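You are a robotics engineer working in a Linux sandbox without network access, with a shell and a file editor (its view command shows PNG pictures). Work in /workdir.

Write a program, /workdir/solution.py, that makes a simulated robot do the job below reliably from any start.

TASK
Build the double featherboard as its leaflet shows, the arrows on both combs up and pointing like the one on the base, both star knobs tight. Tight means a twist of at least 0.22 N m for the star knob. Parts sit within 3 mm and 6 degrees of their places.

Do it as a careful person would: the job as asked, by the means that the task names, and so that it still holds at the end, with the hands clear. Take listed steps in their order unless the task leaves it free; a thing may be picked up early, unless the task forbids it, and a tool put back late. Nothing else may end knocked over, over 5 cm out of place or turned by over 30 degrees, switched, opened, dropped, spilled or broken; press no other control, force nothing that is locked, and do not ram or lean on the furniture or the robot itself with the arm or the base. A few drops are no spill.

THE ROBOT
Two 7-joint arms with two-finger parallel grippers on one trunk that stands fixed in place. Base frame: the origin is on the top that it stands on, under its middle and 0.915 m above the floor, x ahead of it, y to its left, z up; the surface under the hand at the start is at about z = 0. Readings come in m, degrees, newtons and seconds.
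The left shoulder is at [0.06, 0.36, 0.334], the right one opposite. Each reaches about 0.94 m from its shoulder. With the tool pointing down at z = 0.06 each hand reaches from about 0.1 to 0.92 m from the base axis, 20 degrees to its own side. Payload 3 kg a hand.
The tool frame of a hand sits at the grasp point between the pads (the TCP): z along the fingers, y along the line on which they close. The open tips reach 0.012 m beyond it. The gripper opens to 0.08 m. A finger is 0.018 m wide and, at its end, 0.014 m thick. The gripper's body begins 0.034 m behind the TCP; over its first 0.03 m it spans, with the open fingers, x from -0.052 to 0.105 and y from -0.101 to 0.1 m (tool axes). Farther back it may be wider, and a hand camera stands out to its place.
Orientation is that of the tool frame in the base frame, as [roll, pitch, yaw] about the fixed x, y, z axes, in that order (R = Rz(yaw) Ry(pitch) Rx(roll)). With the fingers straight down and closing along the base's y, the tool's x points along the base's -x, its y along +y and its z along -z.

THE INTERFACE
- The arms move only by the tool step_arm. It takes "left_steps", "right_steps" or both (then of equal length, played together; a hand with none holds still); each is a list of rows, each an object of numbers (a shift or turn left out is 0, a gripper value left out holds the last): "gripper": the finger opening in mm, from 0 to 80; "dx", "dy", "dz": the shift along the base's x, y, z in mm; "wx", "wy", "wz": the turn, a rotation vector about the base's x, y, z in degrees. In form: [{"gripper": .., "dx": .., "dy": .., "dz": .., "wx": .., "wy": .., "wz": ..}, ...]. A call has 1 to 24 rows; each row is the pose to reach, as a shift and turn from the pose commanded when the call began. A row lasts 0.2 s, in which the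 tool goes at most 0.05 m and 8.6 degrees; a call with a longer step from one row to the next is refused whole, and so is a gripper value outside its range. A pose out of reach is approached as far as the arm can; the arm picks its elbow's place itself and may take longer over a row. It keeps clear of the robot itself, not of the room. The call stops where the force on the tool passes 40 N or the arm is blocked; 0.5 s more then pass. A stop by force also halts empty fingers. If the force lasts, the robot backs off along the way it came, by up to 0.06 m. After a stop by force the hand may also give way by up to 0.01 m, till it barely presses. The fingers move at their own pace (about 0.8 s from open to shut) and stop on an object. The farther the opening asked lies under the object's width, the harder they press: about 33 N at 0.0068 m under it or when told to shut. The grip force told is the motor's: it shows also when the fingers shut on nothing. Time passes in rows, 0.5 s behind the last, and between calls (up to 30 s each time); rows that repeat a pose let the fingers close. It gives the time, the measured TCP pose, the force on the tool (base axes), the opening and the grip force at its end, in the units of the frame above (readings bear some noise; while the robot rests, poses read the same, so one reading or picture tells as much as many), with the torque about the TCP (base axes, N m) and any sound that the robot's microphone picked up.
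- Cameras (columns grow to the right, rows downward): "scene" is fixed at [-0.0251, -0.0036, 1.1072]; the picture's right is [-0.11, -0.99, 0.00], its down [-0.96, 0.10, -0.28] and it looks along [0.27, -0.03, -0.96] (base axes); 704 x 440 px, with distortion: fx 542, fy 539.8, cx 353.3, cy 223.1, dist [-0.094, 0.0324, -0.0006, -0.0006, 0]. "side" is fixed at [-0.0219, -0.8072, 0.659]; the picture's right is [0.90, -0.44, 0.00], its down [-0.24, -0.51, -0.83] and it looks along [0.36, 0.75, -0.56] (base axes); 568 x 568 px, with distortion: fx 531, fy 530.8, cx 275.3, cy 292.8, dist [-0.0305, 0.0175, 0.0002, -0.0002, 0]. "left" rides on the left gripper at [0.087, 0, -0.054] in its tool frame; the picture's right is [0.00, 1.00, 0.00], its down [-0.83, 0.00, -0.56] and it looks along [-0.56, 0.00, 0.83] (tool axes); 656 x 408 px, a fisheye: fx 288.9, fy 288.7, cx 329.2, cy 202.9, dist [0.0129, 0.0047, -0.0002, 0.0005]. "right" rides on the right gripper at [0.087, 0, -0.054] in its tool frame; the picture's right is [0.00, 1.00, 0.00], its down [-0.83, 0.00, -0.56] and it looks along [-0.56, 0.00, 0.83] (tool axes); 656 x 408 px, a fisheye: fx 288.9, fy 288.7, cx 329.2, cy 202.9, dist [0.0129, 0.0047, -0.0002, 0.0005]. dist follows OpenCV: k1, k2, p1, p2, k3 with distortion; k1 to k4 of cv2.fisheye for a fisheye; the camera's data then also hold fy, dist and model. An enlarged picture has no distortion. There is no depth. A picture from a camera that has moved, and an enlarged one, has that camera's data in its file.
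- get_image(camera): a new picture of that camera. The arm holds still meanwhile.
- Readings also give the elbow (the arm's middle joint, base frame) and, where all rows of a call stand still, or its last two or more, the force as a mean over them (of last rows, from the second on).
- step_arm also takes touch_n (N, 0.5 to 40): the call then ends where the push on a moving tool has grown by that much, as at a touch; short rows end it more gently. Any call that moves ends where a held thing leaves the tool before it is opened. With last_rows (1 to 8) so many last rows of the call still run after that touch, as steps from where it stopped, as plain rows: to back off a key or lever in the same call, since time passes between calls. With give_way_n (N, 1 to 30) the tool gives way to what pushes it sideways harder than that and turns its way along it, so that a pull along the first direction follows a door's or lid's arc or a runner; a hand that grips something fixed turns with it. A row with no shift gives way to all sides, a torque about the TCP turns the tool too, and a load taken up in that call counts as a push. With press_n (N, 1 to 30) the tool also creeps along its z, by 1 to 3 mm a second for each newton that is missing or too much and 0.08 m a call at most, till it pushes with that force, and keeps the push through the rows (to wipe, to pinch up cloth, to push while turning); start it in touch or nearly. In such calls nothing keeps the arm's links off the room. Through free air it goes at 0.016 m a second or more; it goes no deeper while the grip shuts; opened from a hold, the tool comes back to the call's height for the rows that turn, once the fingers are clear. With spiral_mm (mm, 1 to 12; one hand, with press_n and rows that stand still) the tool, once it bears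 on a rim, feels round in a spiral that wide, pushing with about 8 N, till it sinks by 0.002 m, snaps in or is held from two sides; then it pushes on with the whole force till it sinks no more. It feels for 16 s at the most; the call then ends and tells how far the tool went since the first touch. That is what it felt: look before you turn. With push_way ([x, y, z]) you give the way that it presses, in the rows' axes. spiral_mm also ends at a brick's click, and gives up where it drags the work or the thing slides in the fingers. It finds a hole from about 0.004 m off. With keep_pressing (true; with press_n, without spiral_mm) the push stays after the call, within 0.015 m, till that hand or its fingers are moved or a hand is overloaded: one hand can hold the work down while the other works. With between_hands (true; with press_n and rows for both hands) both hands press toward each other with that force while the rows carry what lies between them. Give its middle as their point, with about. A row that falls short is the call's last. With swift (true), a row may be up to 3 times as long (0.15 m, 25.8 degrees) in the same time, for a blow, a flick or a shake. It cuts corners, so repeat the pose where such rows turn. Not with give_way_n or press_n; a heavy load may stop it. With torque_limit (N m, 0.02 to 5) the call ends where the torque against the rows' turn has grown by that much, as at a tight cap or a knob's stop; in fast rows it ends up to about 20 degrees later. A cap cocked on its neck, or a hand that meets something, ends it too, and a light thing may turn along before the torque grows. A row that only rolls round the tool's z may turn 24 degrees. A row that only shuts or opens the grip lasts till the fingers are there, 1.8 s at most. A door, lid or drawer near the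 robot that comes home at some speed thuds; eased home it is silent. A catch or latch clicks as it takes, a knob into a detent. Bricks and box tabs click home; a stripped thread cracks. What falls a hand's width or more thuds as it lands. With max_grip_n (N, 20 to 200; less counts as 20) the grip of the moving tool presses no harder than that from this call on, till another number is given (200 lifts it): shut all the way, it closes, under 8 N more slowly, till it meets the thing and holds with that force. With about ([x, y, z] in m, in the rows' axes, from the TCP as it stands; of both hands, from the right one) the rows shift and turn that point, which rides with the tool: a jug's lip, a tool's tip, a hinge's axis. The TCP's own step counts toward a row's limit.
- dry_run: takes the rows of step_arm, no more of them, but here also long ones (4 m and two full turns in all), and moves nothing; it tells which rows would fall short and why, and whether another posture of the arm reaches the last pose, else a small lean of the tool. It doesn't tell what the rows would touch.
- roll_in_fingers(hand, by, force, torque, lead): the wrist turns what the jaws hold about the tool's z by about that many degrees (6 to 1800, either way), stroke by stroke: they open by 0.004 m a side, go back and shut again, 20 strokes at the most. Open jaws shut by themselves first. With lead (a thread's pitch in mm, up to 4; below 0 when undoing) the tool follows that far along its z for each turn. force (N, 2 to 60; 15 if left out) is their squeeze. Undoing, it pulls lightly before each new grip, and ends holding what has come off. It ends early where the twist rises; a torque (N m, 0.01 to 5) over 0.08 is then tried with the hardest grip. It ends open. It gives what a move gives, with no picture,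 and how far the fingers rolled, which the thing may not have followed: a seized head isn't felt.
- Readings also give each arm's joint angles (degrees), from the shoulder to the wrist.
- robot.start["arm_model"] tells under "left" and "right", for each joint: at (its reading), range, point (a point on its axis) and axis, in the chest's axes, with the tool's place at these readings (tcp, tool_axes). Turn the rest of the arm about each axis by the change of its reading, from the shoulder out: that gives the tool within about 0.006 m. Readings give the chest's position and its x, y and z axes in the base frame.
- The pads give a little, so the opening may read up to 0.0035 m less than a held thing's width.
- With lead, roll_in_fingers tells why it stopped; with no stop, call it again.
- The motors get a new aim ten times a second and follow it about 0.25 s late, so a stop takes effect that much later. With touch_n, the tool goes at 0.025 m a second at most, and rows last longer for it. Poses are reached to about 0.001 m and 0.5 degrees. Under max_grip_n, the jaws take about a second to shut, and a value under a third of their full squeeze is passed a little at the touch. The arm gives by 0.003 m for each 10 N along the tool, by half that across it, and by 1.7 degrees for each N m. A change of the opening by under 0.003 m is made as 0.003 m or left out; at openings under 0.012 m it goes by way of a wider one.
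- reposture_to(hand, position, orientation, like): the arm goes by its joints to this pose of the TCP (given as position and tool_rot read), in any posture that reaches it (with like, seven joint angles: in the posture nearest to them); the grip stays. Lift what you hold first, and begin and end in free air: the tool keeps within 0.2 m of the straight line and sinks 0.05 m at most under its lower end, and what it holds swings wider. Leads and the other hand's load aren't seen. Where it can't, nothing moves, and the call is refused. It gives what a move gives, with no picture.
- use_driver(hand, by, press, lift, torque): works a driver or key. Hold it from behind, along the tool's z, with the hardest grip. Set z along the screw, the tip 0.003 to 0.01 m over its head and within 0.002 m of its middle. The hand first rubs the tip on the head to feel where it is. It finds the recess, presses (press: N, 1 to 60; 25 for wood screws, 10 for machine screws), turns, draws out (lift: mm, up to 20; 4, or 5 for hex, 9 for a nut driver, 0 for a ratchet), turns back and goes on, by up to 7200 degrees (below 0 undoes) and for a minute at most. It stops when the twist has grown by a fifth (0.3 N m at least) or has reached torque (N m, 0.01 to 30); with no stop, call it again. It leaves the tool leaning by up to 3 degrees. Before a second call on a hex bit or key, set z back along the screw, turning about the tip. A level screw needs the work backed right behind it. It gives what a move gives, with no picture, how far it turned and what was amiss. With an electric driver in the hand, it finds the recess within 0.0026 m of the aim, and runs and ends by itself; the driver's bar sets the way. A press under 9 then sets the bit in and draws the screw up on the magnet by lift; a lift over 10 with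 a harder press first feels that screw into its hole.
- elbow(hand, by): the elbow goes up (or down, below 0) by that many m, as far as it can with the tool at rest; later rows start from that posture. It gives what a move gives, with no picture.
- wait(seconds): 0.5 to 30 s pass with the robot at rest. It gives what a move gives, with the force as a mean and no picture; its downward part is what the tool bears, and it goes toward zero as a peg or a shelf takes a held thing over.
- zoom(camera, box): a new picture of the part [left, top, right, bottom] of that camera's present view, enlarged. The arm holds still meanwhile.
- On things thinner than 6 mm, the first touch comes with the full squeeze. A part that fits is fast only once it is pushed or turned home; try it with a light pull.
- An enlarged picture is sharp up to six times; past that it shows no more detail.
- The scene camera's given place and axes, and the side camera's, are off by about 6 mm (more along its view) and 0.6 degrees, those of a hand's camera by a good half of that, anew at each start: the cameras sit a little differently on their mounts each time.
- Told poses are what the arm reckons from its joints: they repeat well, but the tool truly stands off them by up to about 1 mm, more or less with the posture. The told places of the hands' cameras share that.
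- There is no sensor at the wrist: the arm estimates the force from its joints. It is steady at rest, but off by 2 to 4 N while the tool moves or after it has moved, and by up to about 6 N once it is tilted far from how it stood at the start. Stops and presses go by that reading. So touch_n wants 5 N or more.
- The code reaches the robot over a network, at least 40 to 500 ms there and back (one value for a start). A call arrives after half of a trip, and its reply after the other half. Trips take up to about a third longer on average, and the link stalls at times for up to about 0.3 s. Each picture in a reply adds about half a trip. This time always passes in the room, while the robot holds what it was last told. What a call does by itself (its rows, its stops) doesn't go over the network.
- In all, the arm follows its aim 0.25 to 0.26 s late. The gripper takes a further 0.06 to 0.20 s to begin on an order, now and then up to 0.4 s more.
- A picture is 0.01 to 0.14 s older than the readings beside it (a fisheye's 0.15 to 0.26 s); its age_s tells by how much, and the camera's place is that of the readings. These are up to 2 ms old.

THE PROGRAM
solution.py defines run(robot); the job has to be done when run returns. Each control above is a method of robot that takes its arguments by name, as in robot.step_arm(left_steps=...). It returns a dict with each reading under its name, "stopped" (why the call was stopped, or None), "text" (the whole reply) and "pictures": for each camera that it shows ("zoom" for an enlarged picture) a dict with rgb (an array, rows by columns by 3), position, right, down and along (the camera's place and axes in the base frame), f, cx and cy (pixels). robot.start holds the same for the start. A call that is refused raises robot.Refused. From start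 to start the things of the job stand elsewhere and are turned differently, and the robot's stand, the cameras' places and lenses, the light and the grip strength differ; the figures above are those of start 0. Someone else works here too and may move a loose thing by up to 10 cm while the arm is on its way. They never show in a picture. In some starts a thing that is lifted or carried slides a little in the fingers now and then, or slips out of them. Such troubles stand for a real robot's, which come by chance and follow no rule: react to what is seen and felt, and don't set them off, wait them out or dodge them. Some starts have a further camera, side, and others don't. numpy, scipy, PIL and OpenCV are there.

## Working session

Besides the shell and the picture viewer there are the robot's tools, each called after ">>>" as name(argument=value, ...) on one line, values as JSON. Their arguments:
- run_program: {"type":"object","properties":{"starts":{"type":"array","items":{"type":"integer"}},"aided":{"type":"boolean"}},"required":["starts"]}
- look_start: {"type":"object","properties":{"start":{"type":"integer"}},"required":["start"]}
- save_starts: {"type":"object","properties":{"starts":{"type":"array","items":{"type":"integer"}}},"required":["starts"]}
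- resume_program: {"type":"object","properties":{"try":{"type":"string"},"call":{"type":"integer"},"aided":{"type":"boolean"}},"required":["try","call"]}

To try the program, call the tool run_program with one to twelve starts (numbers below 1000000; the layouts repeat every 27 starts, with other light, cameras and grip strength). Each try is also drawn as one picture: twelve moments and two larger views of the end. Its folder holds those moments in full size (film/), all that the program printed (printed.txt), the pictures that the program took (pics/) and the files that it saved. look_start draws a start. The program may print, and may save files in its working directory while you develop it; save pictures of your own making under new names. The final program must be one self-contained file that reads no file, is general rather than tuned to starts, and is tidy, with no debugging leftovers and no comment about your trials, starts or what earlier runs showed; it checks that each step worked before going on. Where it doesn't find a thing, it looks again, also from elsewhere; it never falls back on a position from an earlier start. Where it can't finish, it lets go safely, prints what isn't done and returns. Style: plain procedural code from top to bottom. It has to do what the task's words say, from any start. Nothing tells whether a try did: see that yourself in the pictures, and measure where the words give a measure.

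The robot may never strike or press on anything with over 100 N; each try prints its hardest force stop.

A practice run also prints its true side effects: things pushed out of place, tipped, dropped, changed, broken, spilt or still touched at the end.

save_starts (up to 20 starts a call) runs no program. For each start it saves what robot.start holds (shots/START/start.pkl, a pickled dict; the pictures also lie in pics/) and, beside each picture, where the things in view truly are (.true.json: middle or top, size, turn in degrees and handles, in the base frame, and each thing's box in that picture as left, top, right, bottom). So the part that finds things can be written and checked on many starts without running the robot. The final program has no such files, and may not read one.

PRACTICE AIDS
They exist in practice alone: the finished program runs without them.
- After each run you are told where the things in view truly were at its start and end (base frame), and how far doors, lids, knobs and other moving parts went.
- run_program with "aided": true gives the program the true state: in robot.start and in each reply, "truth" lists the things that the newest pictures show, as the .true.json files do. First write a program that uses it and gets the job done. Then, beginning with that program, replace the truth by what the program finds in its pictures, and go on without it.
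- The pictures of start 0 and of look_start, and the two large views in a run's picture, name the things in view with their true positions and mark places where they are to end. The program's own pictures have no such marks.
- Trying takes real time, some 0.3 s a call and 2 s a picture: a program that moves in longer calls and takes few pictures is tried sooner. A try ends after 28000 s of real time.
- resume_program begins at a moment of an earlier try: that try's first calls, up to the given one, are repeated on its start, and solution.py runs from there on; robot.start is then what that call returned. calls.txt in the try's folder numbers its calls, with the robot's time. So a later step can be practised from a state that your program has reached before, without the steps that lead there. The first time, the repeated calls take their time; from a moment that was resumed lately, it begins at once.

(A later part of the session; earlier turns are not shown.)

View /workdir/viz/a.png

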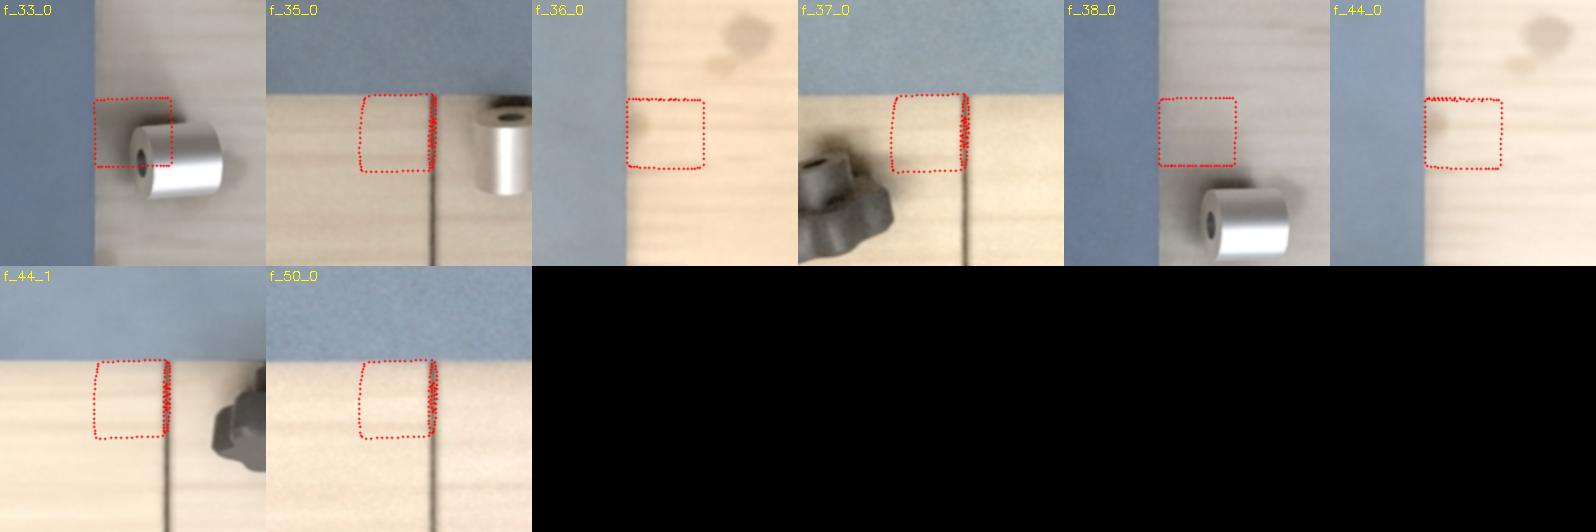

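```bash
cd /workdir; ls; ls src exp; wc -l src/*; cat build.py; cat src/a_head.py src/b_arm.py
```

```text
__pycache__
build.py
core.py
dev.py
dims.py
dims2.py
dims3.py
exp
fit0.pkl
fit1.pkl
grid.py
kin.py
lib.py
mont.py
pics
runs
shots
solution.py
src
start0
viz
exp:
_x.py
b1.py
collect1.py
common.py
fing.py
fing2.py
fing3.py
fing4.py
fing5.py
phys1.py
phys2.py
phys2lib.py
rows.pkl
rows0.pkl
rows1.pkl
s1.py
s2.py
s3.py
s4.py
s5.py
s6.py
sv.py
t1.py

src:
a_head.py
b_arm.py
c_shapes.py
d_see.py
e_room.py
f_look.py
g_find.py
   79 src/a_head.py
  345 src/b_arm.py
  119 src/c_shapes.py
  231 src/d_see.py
   36 src/e_room.py
   68 src/f_look.py
  238 src/g_find.py
 1116 total
import glob,sys
def build(extra='',out='/workdir/solution.py',skip=()):
    s=''.join(open(f).read() for f in sorted(glob.glob('/workdir/src/[a-y]_*.py')) if not any(k in f for k in skip))
    s=s.rstrip('\n')+'\n'
    open(out,'w').write(s+('\n\n'+extra if extra else ''))
if __name__=='__main__':
    build(open(sys.argv[1]).read() if len(sys.argv)>1 else '')
    build('','/workdir/core.py')
"""Builds the double featherboard: comb, two spacers, comb, two washers, two star knobs."""
import types

import cv2
import numpy as np
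from scipy import ndimage
from scipy.spatial.transform import Rotation

HANDS = ("left", "right")
UP = np.array([0.0, 0.0, 1.0])

# What the program knows at the moment: the robot, its last reply and the things it has seen.
now = types.SimpleNamespace()


class Trouble(Exception):
    """A step did not go as planned."""


# ---------------------------------------------------------------- geometry

def turn(axis, degrees):
    return Rotation.from_rotvec(unit(axis) * np.radians(degrees)).as_matrix()


def unit(v):
    v = np.asarray(v, float)
    return v / np.maximum(np.linalg.norm(v, axis=-1, keepdims=True), 1e-12)


def pose(position=(0, 0, 0), axes=np.eye(3)):
    T = np.eye(4)
    T[:3, :3], T[:3, 3] = axes, position
    return T


def inverse(T):
    return pose(-T[:3, :3].T @ T[:3, 3], T[:3, :3].T)


def apply(T, points):
    return np.asarray(points, float) @ T[:3, :3].T + T[:3, 3]


def shifted(T, by):
    return pose(T[:3, 3] + by, T[:3, :3])


def nudge(step):
    """The pose for a small step: three shifts, then a rotation vector in radians."""
    return pose(step[:3], Rotation.from_rotvec(step[3:]).as_matrix())


def angle(a, b):
    return np.degrees(np.arccos(np.clip(unit(a) @ unit(b), -1, 1)))


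def heading(v):
    return np.degrees(np.arctan2(v[1], v[0]))


def tool_axes(yaw, lean=0.0):
    """Fingers down. At yaw 0 the camera is on the robot's side; a lean above 0 lowers it."""
    return turn(UP, yaw) @ np.diag([-1.0, 1.0, -1.0]) @ turn([0, 1, 0], -lean)


def block(centre, size, axes=np.eye(3)):
    return pose(centre, axes), np.asarray(size, float) / 2


def distance_to_blocks(points, blocks):
    """For each point, its distance to the nearest block (below 0 inside one)."""
    least = np.full(points.shape[:-1], 9.0)
    for T, half in blocks:
        d = np.abs((points - T[:3, 3]) @ T[:3, :3]) - half
        outside = np.sqrt((np.maximum(d, 0) ** 2).sum(-1))
        least = np.minimum(least, outside + np.minimum(d.max(-1), 0))
    return least


# ---------------------------------------------------------------- the arms

SHOULDER = {"left": np.array([0.06, 0.36, 0.334]), "right": np.array([0.06, -0.36, 0.334])}
MIRROR = {"left": -1.0, "right": 1.0}
JOINT_LOW = np.array([-164.0, -99, -164, 6, -164, -33, -209])
JOINT_HIGH = np.array([164.0, 99, 164, 174, 164, 179, 119])
JOINT_WEIGHT = np.array([1.0, 1.0, 0.8, 1.0, 0.7, 0.7, 0.3])
UPPER_ARM = np.array([0.0825, 0, 0.316])
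FOREARM = np.array([-0.0825, 0, 0.384])
WRIST = np.array([-0.088, 0, 0.207])
FINGERTIP = 0.012

# Balls that cover the links: frame, x, y, z, radius. The first six stay near the shoulder.
LINK_BALLS = np.array(
    [[0, 0, y, 0, 0.07] for y in (-0.065, 0.065)]
    + [[1, 0, 0, z, 0.07] for z in (0.06, 0.13, 0.2)] + [[1, 0.03, 0, 0.26, 0.075]]
    + [[2, 0, y, 0, 0.068] for y in (-0.055, 0.055)]
    + [[2, -0.05, 0, 0.05, 0.08], [2, -0.0825, 0, 0.11, 0.07], [2, -0.0825, 0, 0.17, 0.07]]
    + [[3, 0, y, z, 0.055] for y in (-0.06, 0.06) for z in (-0.15, -0.075, 0)]
    + [[4, 0, 0, 0, 0.06], [4, -0.045, 0, 0, 0.06], [4, -0.088, 0, -0.025, 0.058], [4, -0.088, 0, 0.03, 0.058]])


def hand_balls(opening):
    """Balls that cover the gripper, in the tool frame: x, y, z, radius."""
    balls = [[0, 0, -0.125, 0.048], [0.05, 0, -0.085, 0.012], [-0.041, 0, -0.072, 0.017]]
    balls += [[0.092, y, -0.066, 0.017] for y in (-0.007, 0.007)]
    balls += [[x, y, -0.05, 0.005] for x in (-0.048, -0.035) for y in (-0.012, 0, 0.012)]
    balls += [[x, y, -0.125, 0.024] for x in (-0.02, 0.02) for y in (-0.068, 0.068)]
    balls += [[0, y, z, r] for y in (-0.072, -0.036, 0, 0.036, 0.072) for z, r in ((-0.085, 0.03), (-0.06, 0.027))]
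    balls += [[x, y, -0.043, 0.009] for x in (-0.011, 0.011) for y in np.linspace(-0.092, 0.092, 11)]
    for side in (-1, 1):
        balls += [[x, side * (opening / 2 + y), z, 0.003] for x in (-0.006, 0.006)
                  for y in (0.003, 0.011) for z in (-0.003, FINGERTIP - 0.003)]
        balls += [[0, side * (opening / 2 + 0.013), -0.012, 0.009], [0, side * (opening / 2 + 0.018), -0.026, 0.011]]
    return np.array(balls)


def about_z(a):
    c, s, o = np.cos(a), np.sin(a), np.zeros_like(a)
    return np.stack([c, -s, o, s, c, o, o, o, o + 1], -1).reshape(-1, 3, 3)


def about_y(a):
    c, s, o = np.cos(a), np.sin(a), np.zeros_like(a)
    return np.stack([c, o, s, o, o + 1, o, -s, o, c], -1).reshape(-1, 3, 3)


def link_frames(hand, postures):
    """Origins and axes of shoulder, upper arm, elbow, forearm, wrist and tool for each posture."""
    q, m = np.radians(np.atleast_2d(postures)), MIRROR[hand]
    R0 = about_z(m * q[:, 0])
    R1 = R0 @ about_y(q[:, 1]) @ about_z(m * q[:, 2])
    R2 = R1 @ about_y(q[:, 3])
    R3 = R2 @ about_z(m * q[:, 4])
    R4 = R3 @ about_y(q[:, 5])
    R5 = R4 @ about_z(m * q[:, 6])
    shoulder = np.tile(SHOULDER[hand], (len(q), 1))
    elbow = shoulder + R1 @ UPPER_ARM
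    wrist = elbow + R2 @ FOREARM
    return (np.stack([shoulder, shoulder, elbow, wrist, wrist, wrist + R4 @ WRIST], 1),
            np.stack([R0, R1, R2, R3, R4, R5], 1))


def tool_at(hand, posture):
    origins, axes = link_frames(hand, posture)
    return pose(origins[0, 5], axes[0, 5])


def postures_for(hand, T, margin=3.0, step=1.5):
    """All postures that put the tool at T, solved in closed form for each angle of the last joint."""
    m = MIRROR[hand]
    q7 = np.radians(np.arange(JOINT_LOW[6], JOINT_HIGH[6], step))
    R4 = T[:3, :3] @ about_z(-m * q7)
    reach = T[:3, 3] - R4 @ WRIST - SHOULDER[hand]
    a, b = np.linalg.norm(UPPER_ARM), np.linalg.norm(FOREARM)
    bend = ((reach ** 2).sum(1) - a * a - b * b) / (2 * a * b)
    q4 = np.arccos(np.clip(bend, -1, 1)) + np.arcsin(UPPER_ARM[0] / a) - np.arcsin(FOREARM[0] / b)
    in_forearm = about_y(-q4) @ UPPER_ARM + FOREARM
    in_wrist = np.einsum("nji,nj->ni", R4, reach)
    sine = -in_wrist[:, 1] / in_forearm[:, 0]
    ok = (np.abs(bend) < 0.97) & (np.abs(sine) < 1)
    q7, q4, in_forearm, in_wrist, sine, R4 = (v[ok] for v in (q7, q4, in_forearm, in_wrist, sine, R4))
    found = []
    for q5 in (np.arcsin(sine), np.pi - np.arcsin(sine)):
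        q6 = np.arctan2(np.cos(q5) * in_forearm[:, 0], in_forearm[:, 2]) - np.arctan2(in_wrist[:, 0], in_wrist[:, 2])
        R1 = R4 @ about_y(-q6) @ about_z(-q5) @ about_y(-q4)
        for s in (1, -1):
            q1 = np.arctan2(s * R1[:, 1, 2], s * R1[:, 0, 2])
            q2 = s * np.arccos(np.clip(R1[:, 2, 2], -1, 1))
            q3 = np.arctan2(s * R1[:, 2, 1], -s * R1[:, 2, 0])
            found.append(np.stack([m * q1, q2, m * q3, q4, m * q5, q6, q7], 1))
    middle = (JOINT_LOW + JOINT_HIGH) / 2
    q = (np.degrees(np.concatenate(found)) - middle + 180) % 360 - 180 + middle
    return q[((q > JOINT_LOW + margin) & (q < JOINT_HIGH - margin)).all(1)]


def arm_balls(hand, postures, tool_balls):
    """Centres (posture, ball, xyz) and radii of the balls on the links, then of those on the tool."""
    origins, axes = link_frames(hand, postures)
    balls = np.vstack([LINK_BALLS, np.c_[np.full(len(tool_balls), 5), tool_balls]])
    frame = balls[:, 0].astype(int)
    return origins[:, frame] + np.einsum("nbij,bj->nbi", axes[:, frame], balls[:, 1:4]), balls[:, 4]


def other(hand):
    return HANDS[1 - HANDS.index(hand)]


def column_gap(hand, points):
    """Distance from points to the column that carries an arm."""
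    aside = np.linalg.norm(points[..., :2] - SHOULDER[hand][:2], axis=-1)
    radius = np.interp(points[..., 2], [0.02, 0.06, 0.14, 0.25], [0.085, 0.068, 0.06, 0.07])
    return np.hypot(np.maximum(aside - radius, 0), np.maximum(points[..., 2] - 0.35, 0))


def arm_clearance(hand, postures, tool_balls, blocks, mind_other=True):
    """For each posture, the room that its links and that its tool have, as two arrays."""
    centres, radii = arm_balls(hand, postures, tool_balls)
    gap = np.minimum(distance_to_blocks(centres, blocks), column_gap(other(hand), centres))
    n = len(LINK_BALLS)
    gap[:, 11:] = np.minimum(gap[:, 11:], column_gap(hand, centres[:, 11:]))
    if mind_other:
        theirs, their_radii = arm_balls(other(hand), joints(other(hand)), tool_cover(other(hand)))
        big = their_radii > 0.01
        theirs, their_radii = theirs[0, big], their_radii[big]
        square = (centres ** 2).sum(-1)[..., None] + (theirs ** 2).sum(-1) - 2 * centres @ theirs.T
        gap = np.minimum(gap, (np.sqrt(np.maximum(square, 0)) - their_radii).min(-1))
    own = np.linalg.norm(centres[:, n:, None] - centres[:, None, :6], axis=-1) - radii[:6]
    gap[:, n:] = np.minimum(gap[:, n:], own.min(-1))
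    gap -= radii
    return gap[:, :n].min(1), gap[:, n:].min(1)


def tool_clearance(T, tool_balls, blocks):
    centres = apply(T, tool_balls[:, :3])
    gap = np.minimum(distance_to_blocks(centres, blocks), np.minimum(*(column_gap(h, centres) for h in HANDS)))
    return (gap - tool_balls[:, 3]).min()


def posture_cost(hand, postures):
    """Low for easy postures: the elbow high, the wrist unflipped, the joints far from their limits."""
    slack = np.minimum(postures - JOINT_LOW, JOINT_HIGH - postures)
    elbow = link_frames(hand, postures)[0][:, 2]
    return (4 * np.maximum(0, 15 - slack).sum(1) + 600 * np.maximum(0, 0.58 - elbow[:, 2])
            + 0.25 * np.abs(postures[:, [0, 2, 4]]).sum(1))


def joint_distance(a, b):
    return np.linalg.norm((a - b) * JOINT_WEIGHT, axis=-1)


def best_posture(hand, stations, tool_balls, blocks, near=None, mind_other=False):
    """The easiest posture at the first pose from which the arm can go on through the further ones.

    Returns its cost and the posture, or None if there is none.
    """
    chain = [postures_for(hand, stations[0])]
    for T in stations[1:]:
        further = postures_for(hand, T, margin=2.0)
        if not len(further) or not len(chain[0]):
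            return None
        apart = joint_distance(chain[-1][:, None], further[None])
        chain.append(further[apart.argmin(1)])
        chain = [q[apart.min(1) < 40] for q in chain]
    if not len(chain[0]):
        return None
    cost = np.mean([posture_cost(hand, q) for q in chain], 0)
    if near is not None:
        cost = cost + 0.4 * joint_distance(chain[0], near)
    order = np.argsort(cost)
    for batch in (order[:24:4], order[24::8]):
        if len(batch):
            room = np.min([arm_clearance(hand, q[batch], tool_balls, blocks, mind_other)[0] for q in chain], 0)
            total = np.where(room > 0.012, cost[batch] + 2000 * np.maximum(0, 0.04 - room), np.inf)
            if np.isfinite(total.min()):
                return total.min(), chain[0][batch[total.argmin()]]
    return None


# ---------------------------------------------------------------- moving

def command(name, **arguments):
    now.reply = getattr(now.robot, name)(**arguments)
    return now.reply


def joints(hand):
    return np.array(now.reply[hand + "_joint angles"], float)


def tool(hand):
    axes = Rotation.from_euler("xyz", now.reply[hand + "_tool_rot"], degrees=True).as_matrix()
    return pose(now.reply[hand + "_position"], axes)


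def opening(hand):
    return now.reply[hand + "_opening"]


def force(hand):
    return np.array(now.reply[hand + "_force"], float)


def tool_cover(hand):
    """Balls that cover the gripper and what it holds."""
    balls, held = hand_balls(opening(hand)), now.held[hand]
    if held is None:
        return balls
    cover = SHAPES[held.kind].balls
    return np.vstack([balls, np.c_[apply(held.T, cover[:, :3]), cover[:, 3]]])


def leg_is_free(hand, a, b, balls, blocks, ends):
    """Whether the straight way between two postures is clear; near the ends it may be as tight as there."""
    way = np.linspace(a, b, int(joint_distance(a, b) / 2.5) + 3)
    links, tool_gap = arm_clearance(hand, way, balls, blocks)
    tcp = link_frames(hand, way)[0][:, 5]
    need_links, need_tool = np.full(len(way), 0.015), np.full(len(way), 0.025)
    for posture, link_room, tool_room in ends:
        away = joint_distance(way, posture)
        need_links = np.minimum(need_links, link_room - 0.003 + 0.0002 * away)
        need_tool = np.minimum(need_tool, tool_room - 0.002 + 0.0004 * away)
    return (links > need_links).all() and (tool_gap > need_tool).all() and tcp[:, 2].max() < 0.62


def raised(hand, posture, by):
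    options = postures_for(hand, shifted(tool_at(hand, posture), by))
    return options[[joint_distance(options, posture).argmin()]] if len(options) else np.empty((0, 7))


def plan_way(hand, goal, blocks):
    """Postures that lead from the present one to the goal, found by growing a tree from each end."""
    start, balls = joints(hand), tool_cover(hand)
    ends = [(q, *(gap[0] for gap in arm_clearance(hand, q, balls, blocks))) for q in (start, goal)]

    def free(a, b):
        return leg_is_free(hand, a, b, balls, blocks, ends)

    if free(start, goal):
        return [goal]
    trees = [[[start]], [[goal]]]
    tries = [(side, q) for lift in (0.05, 0.1, 0.18) for side in (0, 1) for q in raised(hand, trees[side][0][0], lift * UP)]
    for k in range(400):
        spread = (12 + k / 8) / JOINT_WEIGHT ** 0.5
        q = start + (goal - start) * now.random.random() + now.random.normal(size=7) * spread
        tries.append((k % 2, np.clip(q, JOINT_LOW + 5, JOINT_HIGH - 5)))
    for side, q in tries:
        if min(gap[0] for gap in arm_clearance(hand, q, balls, blocks)) < 0.015:
            continue
        branch = min(trees[side], key=lambda way: joint_distance(way[-1], q))
        if not free(branch[-1], q):
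            continue
        trees[side].append(branch + [q])
        for meeting in sorted(trees[1 - side], key=lambda way: joint_distance(way[-1], q))[:3]:
            if free(q, meeting[-1]):
                way = (branch + [q] + meeting[::-1])[::1 - 2 * side]
                short = [0]
                while short[-1] < len(way) - 1:
                    i = short[-1]
                    short.append(next(j for j in range(len(way) - 1, i, -1) if j == i + 1 or free(way[i], way[j])))
                return [way[i] for i in short[1:]]
    raise Trouble(f"the {hand} arm finds no clear way")


def split_leg(hand, a, b):
    """Cuts a leg into pieces in which the tool stays near the straight line and hardly sinks."""
    tcp = link_frames(hand, np.linspace(a, b, 11))[0][:, 5]
    stray = np.linalg.norm(tcp - np.linspace(tcp[0], tcp[-1], 11), axis=1).max()
    sink = min(tcp[0, 2], tcp[-1, 2]) - tcp[:, 2].min()
    if stray < 0.1 and sink < 0.025:
        return [b]
    return split_leg(hand, a, (a + b) / 2) + split_leg(hand, (a + b) / 2, b)


def reposture(hand, posture):
    """Goes by the joints to a posture; a way that the robot refuses as a whole is taken in halves."""
    T, start = tool_at(hand, posture), joints(hand)
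    angles = Rotation.from_matrix(T[:3, :3]).as_euler("xyz", degrees=True)
    try:
        command("reposture_to", hand=hand, position=T[:3, 3].tolist(), orientation=angles.tolist(), like=posture.tolist())
    except now.robot.Refused as refusal:
        if joint_distance(start, posture) < 12:
            raise Trouble(f"the {hand} arm refuses a posture: {refusal}")
        reposture(hand, (start + posture) / 2)
        reposture(hand, posture)
    if now.reply["stopped"]:
        raise Trouble(now.reply["stopped"])


def travel(hand, posture):
    """Takes the arm through free air to a posture; the other arm makes room if it has to."""
    blocks = obstacles()
    way = np.linspace(joints(hand), posture, 12)
    balls = tool_cover(hand)
    if not now.parked[other(hand)] and now.free_to_park[other(hand)]:
        if min(gap.min() for gap in arm_clearance(hand, way, balls, [])) < 0.04:
            park(other(hand))
    now.parked[hand] = False
    for goal in plan_way(hand, posture, blocks):
        for q in split_leg(hand, joints(hand), goal):
            reposture(hand, q)


def go_to(hand, stations):
    """Travels to the first of these poses, in a posture that also suits the further ones."""
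    found = best_posture(hand, stations, tool_cover(hand), obstacles(), near=joints(hand))
    if found is None:
        raise Trouble(f"the {hand} hand cannot reach {stations[0][:3, 3].round(3)}")
    travel(hand, found[1])


def park(hand):
    """Puts the hand high up on its own side."""
    side = -MIRROR[hand]
    wall = now.board[1, 3] + WALL_ASIDE
    y = min(0.42, wall - 0.16) if hand == "left" else -0.5
    now.free_to_park[hand] = False
    try:
        go_to(hand, [pose([0.42, y, 0.36], tool_axes(side * 0))])
    finally:
        now.free_to_park[hand] = True
    now.parked[hand] = True


def slide(hand, T, stride=0.02, grip=None, rest=0, **options):
    """Moves the tool to T on a straight line. Returns why it stopped early, or None."""
    now.parked[hand] = False
    while True:
        here = tool(hand)
        shift = T[:3, 3] - here[:3, 3]
        spin = Rotation.from_matrix(T[:3, :3] @ here[:3, :3].T).as_rotvec(degrees=True)
        count = int(max(np.linalg.norm(shift) / stride, np.linalg.norm(spin) / 6)) + 1
        shares = [min(1.0, k / count) for k in range(1, count + rest + 1)][:24]
        rows = [dict(zip(("dx", "dy", "dz", "wx", "wy", "wz"), (np.r_[1000 * shift, spin] * s).tolist())) for s in shares]
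        if grip is not None:
            rows[0]["gripper"] = 1000 * float(grip)
        command("step_arm", **{hand + "_steps": rows}, **options)
        if now.reply["stopped"] or shares[-1] == 1.0:
            return now.reply["stopped"]


def set_grip(hand, width, **options):
    command("step_arm", **{hand + "_steps": [{"gripper": 1000 * float(width)}]}, **options)
```

```bash
cd /workdir; cat src/c_shapes.py src/d_see.py
```

```text
# ---------------------------------------------------------------- the parts
# A shape is a table of edge points: place, direction, the normals of the two faces that meet
# there, and whether the edge is sharp (a smooth one shows only on the outline). Sizes in mm.

def edge_rows(a, b, normal_1, normal_2, sharp, spacing):
    count = max(1, round(np.linalg.norm(b - a) / spacing))
    places = a + (b - a) * ((np.arange(count) + 0.5) / count)[:, None]
    return np.c_[places / 1000, np.tile(np.r_[unit(b - a), normal_1, normal_2, sharp], (count, 1))]


def loft(rings, spacing, sharp_rings=None):
    """Edges of a solid given by anticlockwise polygons (z, corners), from the bottom up."""
    rings = [np.c_[corners, np.full(len(corners), z)] for z, corners in rings]
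    sides = [unit(np.cross(np.roll(low, -1, 0) - low, high - low)) for low, high in zip(rings, rings[1:])]
    faces = [np.tile(-UP, (len(rings[0]), 1))] + sides + [np.tile(UP, (len(rings[0]), 1))]
    rows = []
    for k, ring in enumerate(rings):
        for i in range(len(ring)):
            sharp = sharp_rings is None or k in sharp_rings
            rows.append(edge_rows(ring[i], ring[(i + 1) % len(ring)], faces[k][i], faces[k + 1][i], sharp, spacing))
            if k < len(sides):
                corner = sides[k][i - 1] @ sides[k][i] < 0.6
                rows.append(edge_rows(ring[i], rings[k + 1][i], sides[k][i - 1], sides[k][i], corner, spacing))
    return np.vstack(rows)


def marking(corners, z, facing, spacing, closed=True):
    """Edges of a figure on a flat face: a printed arrow, or the rim of a hole."""
    ring = np.c_[corners, np.full(len(corners), z)]
    pairs = zip(ring if closed else ring[:-1], np.roll(ring, -1, 0))
    return np.vstack([edge_rows(a, b, facing * UP, facing * UP, True, spacing) for a, b in pairs])


def circle(radius, count=48, lobes=0.0, y=0.0):
    a = 2 * np.pi * np.arange(count) / count
    return (radius + lobes * np.cos(6 * a))[:, None] * np.c_[np.cos(a), np.sin(a)] + [0, y]


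def rectangle(x0, x1, y0, y1):
    return np.array([[x0, y0], [x1, y0], [x1, y1], [x0, y1]], float)


def arrow(x, length, head=17.5, width=7.0, shaft=2.0):
    tail, neck = length / 2, head - length / 2
    return np.array([[-shaft, tail], [-shaft, neck], [-width, neck], [0, -tail], [width, neck], [shaft, neck], [shaft, tail]]) + [x, 0]


def mm_block(x0, x1, y0, y1, z0, z1):
    low, high = np.array([x0, y0, z0]) / 1000, np.array([x1, y1, z1]) / 1000
    return block((low + high) / 2, high - low)


def shape(edges, middle, slabs=(), rounds=(), blocks=None, balls=()):
    """Slabs and rounds (y, radius, lobes, z0, z1) hide edges; the arms avoid the blocks; balls cover it when held."""
    edges, middle = np.vstack(edges), np.array(middle) / 1000
    return types.SimpleNamespace(edges=edges, middle=middle, radius=np.linalg.norm(edges[:, :3] - middle, axis=1).max(),
                                 slabs=slabs, rounds=np.array(rounds, float) / 1000, blocks=blocks or slabs,
                                 balls=np.array(balls, float) / 1000)


STUD_Y, STUD_TOP, PLATE, COMB, SPACER, WASHER, KNOB = 0.045, 0.079, 0.016, 0.014, 0.020, 0.002, 0.024


def base_shape():
    """Its origin lies on the board midway between the studs; its arrow points along -y."""
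    edges = [loft([(0, rectangle(-60, 14, -84.3, 84.3)), (15, rectangle(-60, 14, -84.3, 84.3)),
                   (16, rectangle(-59, 13, -83.3, 83.3))], 3, sharp_rings=[]),
             marking(arrow(-43.1, 46.3, 17.7, 7.15, 2.05), 16, 1, 1.5)]
    edges += [loft([(16, circle(3.95, 24, y=y)), (76.9, circle(3.95, 24, y=y)), (78.8, circle(2.5, 24, y=y))], 2, [])
              for y in (-45, 45)]
    plate = mm_block(-60, 14, -85, 85, 0, 16)
    return shape(edges, [-23, 0, 16], [plate], [[y, 4, 0, 0, 78] for y in (-45, 45)],
                 [plate] + [mm_block(-4, 4, y - 4, y + 4, 0, 79) for y in (-45, 45)])


def comb_shape():
    """Its origin lies on the plain face midway between the slots; feathers along +x, arrow along -y."""
    outline = np.array([[-13.5, -75], [13.5, -75], [13.5, -61.5], [42.5, -76.5], [42.5, 60], [13.5, 75], [-13.5, 75]])
    edges = [loft([(0, outline), (14, outline)], 3)]
    edges += [marking(rectangle(-8, 8, y - 4.6, y + 4.6), z, facing, 1.5) for y in (-45, 45) for z, facing in ((0, -1), (14, 1))]
    edges.append(marking(arrow(0.4, 46.2), 14, 1, 1.5))
    balls = [[x, y, 7, 9] for x in (-5, 14.5, 34) for y in np.linspace(-68, 68, 7)]
    return shape(edges, [14.5, 0, 7], [mm_block(-13.5, 13.5, -75, 75, 0, 14), mm_block(13.5, 42.5, -62, 60, 0, 14)],
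                 blocks=[mm_block(-13.5, 42.5, -76.5, 75, 0, 14)], balls=balls)


def ring_shape(radius, bore, height):
    edges = [loft([(0, circle(radius)), (height, circle(radius))], 1.5),
             marking(circle(bore, 24), 0, -1, 1.5), marking(circle(bore, 24), height, 1, 1.5)]
    return shape(edges, [0, 0, height / 2], rounds=[[0, radius, 0, 0, height]],
                 blocks=[mm_block(-radius, radius, -radius, radius, 0, height)], balls=[[0, 0, height / 2, radius]])


def knob_shape():
    """Its origin lies at the mouth of its thread; one lobe points along +x."""
    rim, inset = circle(17.9, 72, 2.15), circle(16.0, 72, 2.1)
    edges = [loft([(12, inset), (13.2, rim), (21.9, rim), (24, inset)], 1.5, [0, 3]),
             loft([(0, circle(9.6)), (12, circle(9.6))], 1.5, [0]), marking(circle(4.0, 24), 0, -1, 1.5)]
    return shape(edges, [0, 0, 12], rounds=[[0, 9.6, 0, 0, 12], [0, 17.6, 2.15, 13, 23]],
                 blocks=[mm_block(-19, 19, -19, 19, 0, 24)], balls=[[0, 0, 15, 19]])


def board_shape():
    outline = rectangle(-155, 155, -380, 380)
    return shape([loft([(0, outline), (12, outline)], 5)], [0, 0, 12], [mm_block(-155, 155, -380, 380, 0, 12)])


def pads_shape():
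    """The edges of the dark finger pads, fully open, as the hand's camera sees them. Its origin is the TCP."""
    lines = np.array([[[8.7, 42, 10.7], [8.7, 48.5, 10.7]], [[8.7, 49.8, 9], [8.7, 49.9, -3]],
                      [[7, 48.7, -4.7], [-6.5, 48.7, -4.7]], [[-8.6, 48, -4.7], [-8.6, 42, -4.7]]])
    facing = unit([1, 0, -1])
    return shape([edge_rows(a * [1, s, 1], b * [1, s, 1], facing, facing, True, 0.6) for a, b in lines for s in (-1, 1)], [0, 0, 0])


SHAPES = {"base": base_shape(), "comb": comb_shape(), "spacer": ring_shape(11, 4.5, 20),
          "washer": ring_shape(12, 4.4, 2), "knob": knob_shape(), "board": board_shape(), "pads": pads_shape()}


# ---------------------------------------------------------------- pictures

def camera_pose(picture):
    """Where the camera truly is: the told place, mended by what is known of its mount."""
    u, _, vt = np.linalg.svd(np.array([picture["right"], picture["down"], picture["along"]], float).T)
    return pose(picture["position"], u @ vt) @ now.mount[picture["camera"]]


def through_lens(picture, points):
    """Pixels of points given in the camera's frame."""
    x, y, z = np.moveaxis(points, -1, 0)
    if picture.get("model") == "fisheye":
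        k, r = picture["dist"], np.hypot(x, y) + 1e-12
        t = np.arctan2(r, z)
        scale = t * (1 + k[0] * t ** 2 + k[1] * t ** 4 + k[2] * t ** 6 + k[3] * t ** 8) / r
        a, b = x * scale, y * scale
    else:
        a, b = x / np.maximum(z, 1e-6), y / np.maximum(z, 1e-6)
        if "dist" in picture:
            k1, k2, p1, p2, k3 = picture["dist"]
            r2 = np.minimum(a * a + b * b, 2.0)
            scale = 1 + k1 * r2 + k2 * r2 ** 2 + k3 * r2 ** 3
            a, b = a * scale + 2 * p1 * a * b + p2 * (r2 + 2 * a * a), b * scale + p1 * (r2 + 2 * b * b) + 2 * p2 * a * b
    return np.stack([picture["f"] * a + picture["cx"], picture.get("fy", picture["f"]) * b + picture["cy"]], -1)


def pixels(picture, points):
    return through_lens(picture, apply(inverse(camera_pose(picture)), points))


def sample(image, uv):
    uv = uv.astype(np.float32)
    return cv2.remap(image, uv[..., 0], uv[..., 1], cv2.INTER_LINEAR, borderMode=cv2.BORDER_REPLICATE)


def in_picture(picture, uv, border=3):
    height, width = picture["rgb"].shape[:2]
    inside = ((uv > border) & (uv < np.array([width, height]) - border - 1)).all(-1)
    if picture.get("model") == "fisheye":
        inside &= np.hypot(uv[..., 0] - picture["cx"], uv[..., 1] - picture["cy"]) < 1.08 * picture["f"]
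    return inside


def make_view(picture, centre, reach, grain, level=False):
    """What lies within reach of centre, redrawn as by a plain camera with pixels of that grain (m) there.

    That camera is aimed at centre; for a level view it looks straight down, so that the scale is the same all over.
    """
    C = camera_pose(picture)
    z = -UP if level else unit(centre - C[:3, 3])
    x = unit(np.cross(-np.eye(3)[0] if level else C[:3, 1], z))
    aim = np.array([x, np.cross(z, x), z]).T
    target, half = (centre - C[:3, 3]) @ aim / grain, int(reach / grain)
    across = np.arange(-half, half + 1.0)
    rays = np.stack(np.broadcast_arrays(across[None], across[:, None], 0.0), -1) + target
    uv = through_lens(picture, rays @ aim.T @ C[:3, :3])
    stretch = np.linalg.norm(uv[half, half + 1] - uv[half, half])
    image = cv2.GaussianBlur(picture["rgb"].astype(np.float32), (0, 0), max(0.6, 0.8 * stretch))
    image, valid = sample(image, uv), in_picture(picture, uv)
    dx, dy = (cv2.Sobel(image, -1, *d, scale=1 / 8) for d in ((1, 0), (0, 1)))
    energy = (dx * dx + dy * dy).sum(-1)
    noise = np.sqrt(np.percentile(energy[valid], 40)) + 0.05 if valid.any() else 1.0
    field = np.stack([(dx * dx - dy * dy).sum(-1), 2 * (dx * dy).sum(-1)], -1) / (energy + (4 * noise) ** 2)[..., None]
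    field = (field * valid[..., None]).astype(np.float32)
    return types.SimpleNamespace(picture=picture, T=pose(C[:3, 3], aim), f=target[2], origin=half - target[:2], half=half,
                                 grain=grain, image=image, valid=valid, free=valid.copy(), noise=noise, field=field,
                                 soft=cv2.GaussianBlur(field, (0, 0), 0.8))


def view_pixels(view, points):
    inside = apply(inverse(view.T), points)
    return view.f * inside[..., :2] / inside[..., 2:] + view.origin


def view_rays(view, uv):
    return np.concatenate([uv - view.origin, np.full_like(uv[..., :1], view.f)], -1) @ view.T[:3, :3].T


def on_plane(view, uv, point, normal=UP):
    """Where the rays of these pixels meet the plane through that point."""
    rays = view_rays(view, np.asarray(uv, float))
    return view.T[:3, 3] + rays * ((point - view.T[:3, 3]) @ normal) / (rays @ normal)[..., None]


# ---------------------------------------------------------------- fitting shapes to pictures

def behind_blocks(points, eye, blocks, grow):
    """Which points have a block between themselves and the eye."""
    if not len(blocks):
        return np.zeros(len(points), bool)
    T, half = (np.array(column) for column in zip(*blocks))
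    start, half = (points - T[:, None, :3, 3]) @ T[:, :3, :3], half[:, None] + grow
    way = (eye - points) @ T[:, :3, :3] + 1e-12
    near, far = (-half - start) / way, (half - start) / way
    enter, leave = np.minimum(near, far).max(-1), np.maximum(near, far).min(-1)
    return ((enter < leave) & (leave > 0) & (enter < 1)).any(0)


def behind_shape(points, eye, kind, T, grow):
    """Which points are hidden by a part at pose T."""
    form = SHAPES[kind]
    points, eye = apply(inverse(T), points), apply(inverse(T), eye)
    hidden = behind_blocks(points, eye, form.slabs, grow)
    way = eye - points + 1e-12
    for y, radius, lobes, z0, z1 in form.rounds:
        ends = np.sort((np.array([z0 - grow, z1 + grow]) - points[:, 2:]) / way[:, 2:], 1)
        nearest = -((points[:, :2] - [0, y]) * way[:, :2]).sum(1) / (way[:, :2] ** 2).sum(1)
        span = (radius + lobes) / np.linalg.norm(way[:, :2], axis=1)
        enter = np.maximum(np.maximum(ends[:, 0], 0), nearest - span)
        leave = np.minimum(ends[:, 1], nearest + span)
        on_way = points[:, None, :2] - [0, y] + np.linspace(enter, leave, 9).T[..., None] * way[:, None, :2]
        rim = radius + grow + lobes * np.cos(6 * np.arctan2(on_way[..., 1], on_way[..., 0]))
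        hidden |= (enter < leave) & (np.linalg.norm(on_way, axis=-1) < rim).any(1)
    return hidden


def visible_edges(view, kind, T, others=()):
    """The edge points of a part that this view shows: places, pixels, normals in the picture, the share not hidden."""
    edges, eye = SHAPES[kind].edges, view.T[:3, 3]
    towards = apply(inverse(T), eye) - edges[:, :3]
    front_1, front_2 = (towards * edges[:, 6:9]).sum(1) > 0, (towards * edges[:, 9:12]).sum(1) > 0
    rows = np.flatnonzero((front_1 != front_2) | (front_1 & (edges[:, 12] > 0)))
    points = apply(T, edges[rows, :3])
    uv = view_pixels(view, points)
    along = view_pixels(view, points + 1e-4 * edges[rows, 3:6] @ T[:3, :3].T) - uv
    at = np.clip(uv.round().astype(int), 0, 2 * view.half)
    shown = (np.abs(uv - view.half) < view.half - 3).all(1) & view.valid[at[:, 1], at[:, 0]]
    shown &= np.linalg.norm(along, axis=1) > 0.3e-4 / view.grain
    shown &= ~behind_shape(points, eye, kind, T, -0.0004)
    shown = np.flatnonzero(shown)
    shown = shown[np.unique(at[shown] // 3 @ [1, 9999], return_index=True)[1]]
    whole = len(shown)
    shown = shown[~behind_blocks(points[shown], eye, in_the_way(view.picture["hiders"], eye, T, kind), 0.0)]
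    for thing in others:
        if in_the_way(blocks_of([thing]), eye, T, kind):
            shown = shown[~behind_shape(points[shown], eye, thing.kind, thing.T, -0.0002)]
    return points[shown], uv[shown], unit(along[shown][:, ::-1] * [1, -1]), len(shown) / max(whole, 1)


def in_the_way(blocks, eye, T, kind):
    """Those of the blocks that may stand between the eye and a part."""
    middle = middle_of(kind, T)
    return blocks if behind_blocks(middle[None], eye, blocks, SHAPES[kind].radius)[0] else []


def doubled(normals):
    return np.c_[normals[:, 0] ** 2 - normals[:, 1] ** 2, 2 * normals[:, 0] * normals[:, 1]]


def edge_offsets(view, kind, T, search, others=()):
    """For each visible edge point: its place, the way across it, how far off the picture's edge is, a weight."""
    points, uv, normals, share = visible_edges(view, kind, T, others)
    if len(points) < 6:
        return np.zeros((0, 3)), np.zeros((0, 3)), np.zeros(0), np.zeros(0), 0.0
    steps = np.arange(-search - 2, search + 2.1, 0.5)
    lines = uv[:, None] + steps[None, :, None] * normals[:, None]
    beside = (normals[:, ::-1] * [1, -1])[:, None]
    strips = [sample(view.image, lines + k * beside) for k in (-1.5, 0, 1.5)]
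    profile = sum(strips) / 3
    across = np.linalg.norm(profile[:, 2:] - profile[:, :-2], axis=-1)
    lengthwise = np.linalg.norm(strips[2] - strips[0], axis=-1)[:, 1:-1] / 3
    steps = steps[1:-1]
    peak = (across[:, 1:-1] >= across[:, :-2]) & (across[:, 1:-1] > across[:, 2:])
    quality = across ** 2 / (across ** 2 + 9 * lengthwise ** 2 + (3 * view.noise) ** 2 + (0.012 * profile[:, 1:-1, 1]) ** 2)
    merit = (quality * across ** 0.3 * np.exp(-(steps / search) ** 2))[:, 1:-1] * peak
    i, k = np.arange(len(points)), merit.argmax(1) + 1
    before, top, after = across[i, k - 1], across[i, k], across[i, k + 1]
    offset = steps[k] + 0.25 * np.clip((after - before) / np.maximum(2 * top - before - after, 1e-6), -1, 1)
    depth = (points - view.T[:3, 3]) @ view.T[:3, 2]
    way = np.c_[normals, -((uv - view.origin) * normals).sum(1) / view.f] @ view.T[:3, :3].T
    return points, way, offset * depth / view.f, quality[i, k] * peak.any(1), share


def support(view, kind, T, others=()):
    """How well the picture bears out a part's edges, from 0 to 1, going by the direction in which it does so least."""
    _, ways, offsets, weights, share = edge_offsets(view, kind, T, 2.0, others)
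    if len(offsets) < 20:
        return 0.0
    ways = unit(ways @ view.T[:3, :2]) @ circle(1, 12)[:6].T
    borne = (weights * np.exp(-(offsets / (1.3 * view.grain)) ** 2)) @ ways ** 2 / (ways ** 2).sum(0)
    return borne.min() * min(1.0, share / 0.35)


def edge_equations(view, kind, T, search, others):
    points, way, offsets, weights, _ = edge_offsets(view, kind, T, search, others)
    weights = weights / (1 + (offsets / (0.35 * search * view.grain)) ** 2) ** 2 / (2 * view.grain) ** 2
    return points, way, offsets, weights


def refine(views, kind, T, slack, frame=np.eye(3), searches=(6, 4, 3, 2, 2), others=(), anchor=None):
    """Moves a part's pose till its edges lie on the pictures' edges.

    slack says how far it may stray from the anchor pose: three shifts (mm), three turns (degrees), in the frame's axes.
    """
    anchor = T if anchor is None else anchor
    stiffness = np.diag(np.r_[np.array(slack[:3]) / 1000, np.radians(slack[3:])] ** -2.0)
    for search in searches:
        middle = middle_of(kind, T)
        strayed = np.r_[(middle - middle_of(kind, anchor)) @ frame,
                        Rotation.from_matrix(T[:3, :3] @ anchor[:3, :3].T).as_rotvec() @ frame]
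        H, b = stiffness.copy(), -stiffness @ strayed
        for view in views:
            points, way, offsets, weights = edge_equations(view, kind, T, search, others)
            J = np.c_[way @ frame, np.cross(points - middle, way) @ frame]
            H, b = H + J.T @ (J * weights[:, None]), b + J.T @ (weights * offsets)
        step = np.linalg.solve(H, b)
        T = pose(middle) @ nudge(np.r_[frame @ step[:3], frame @ step[3:]]) @ pose(-middle) @ T
    return T


def middle_of(kind, T):
    return apply(T, SHAPES[kind].middle)


def slide_match(view, kind, T, within, others=(), normal=UP):
    """Slides a part's outline over the view. Returns the best match and the pose, moved in a plane, that gives it."""
    _, uv, normals, share = visible_edges(view, kind, T, others)
    if len(uv) < 15 or share < 0.2:
        return 0.0, T
    span = int(within / view.grain)
    at = uv.round().astype(int)
    low = at.min(0)
    stencil = np.zeros((*(at.max(0) - low + 1)[::-1], 2), np.float32)
    np.add.at(stencil, (at[:, 1] - low[1], at[:, 0] - low[0]), doubled(normals) / len(uv))
    corner = np.maximum(low - span, 0)
    region = view.soft[corner[1]:low[1] + stencil.shape[0] + span, corner[0]:low[0] + stencil.shape[1] + span]
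    _, best, _, where = cv2.minMaxLoc(cv2.matchTemplate(region, stencil, cv2.TM_CCORR))
    middle = middle_of(kind, T)
    return best, shifted(T, on_plane(view, view_pixels(view, middle) + corner + where - low, middle, normal) - middle)
```

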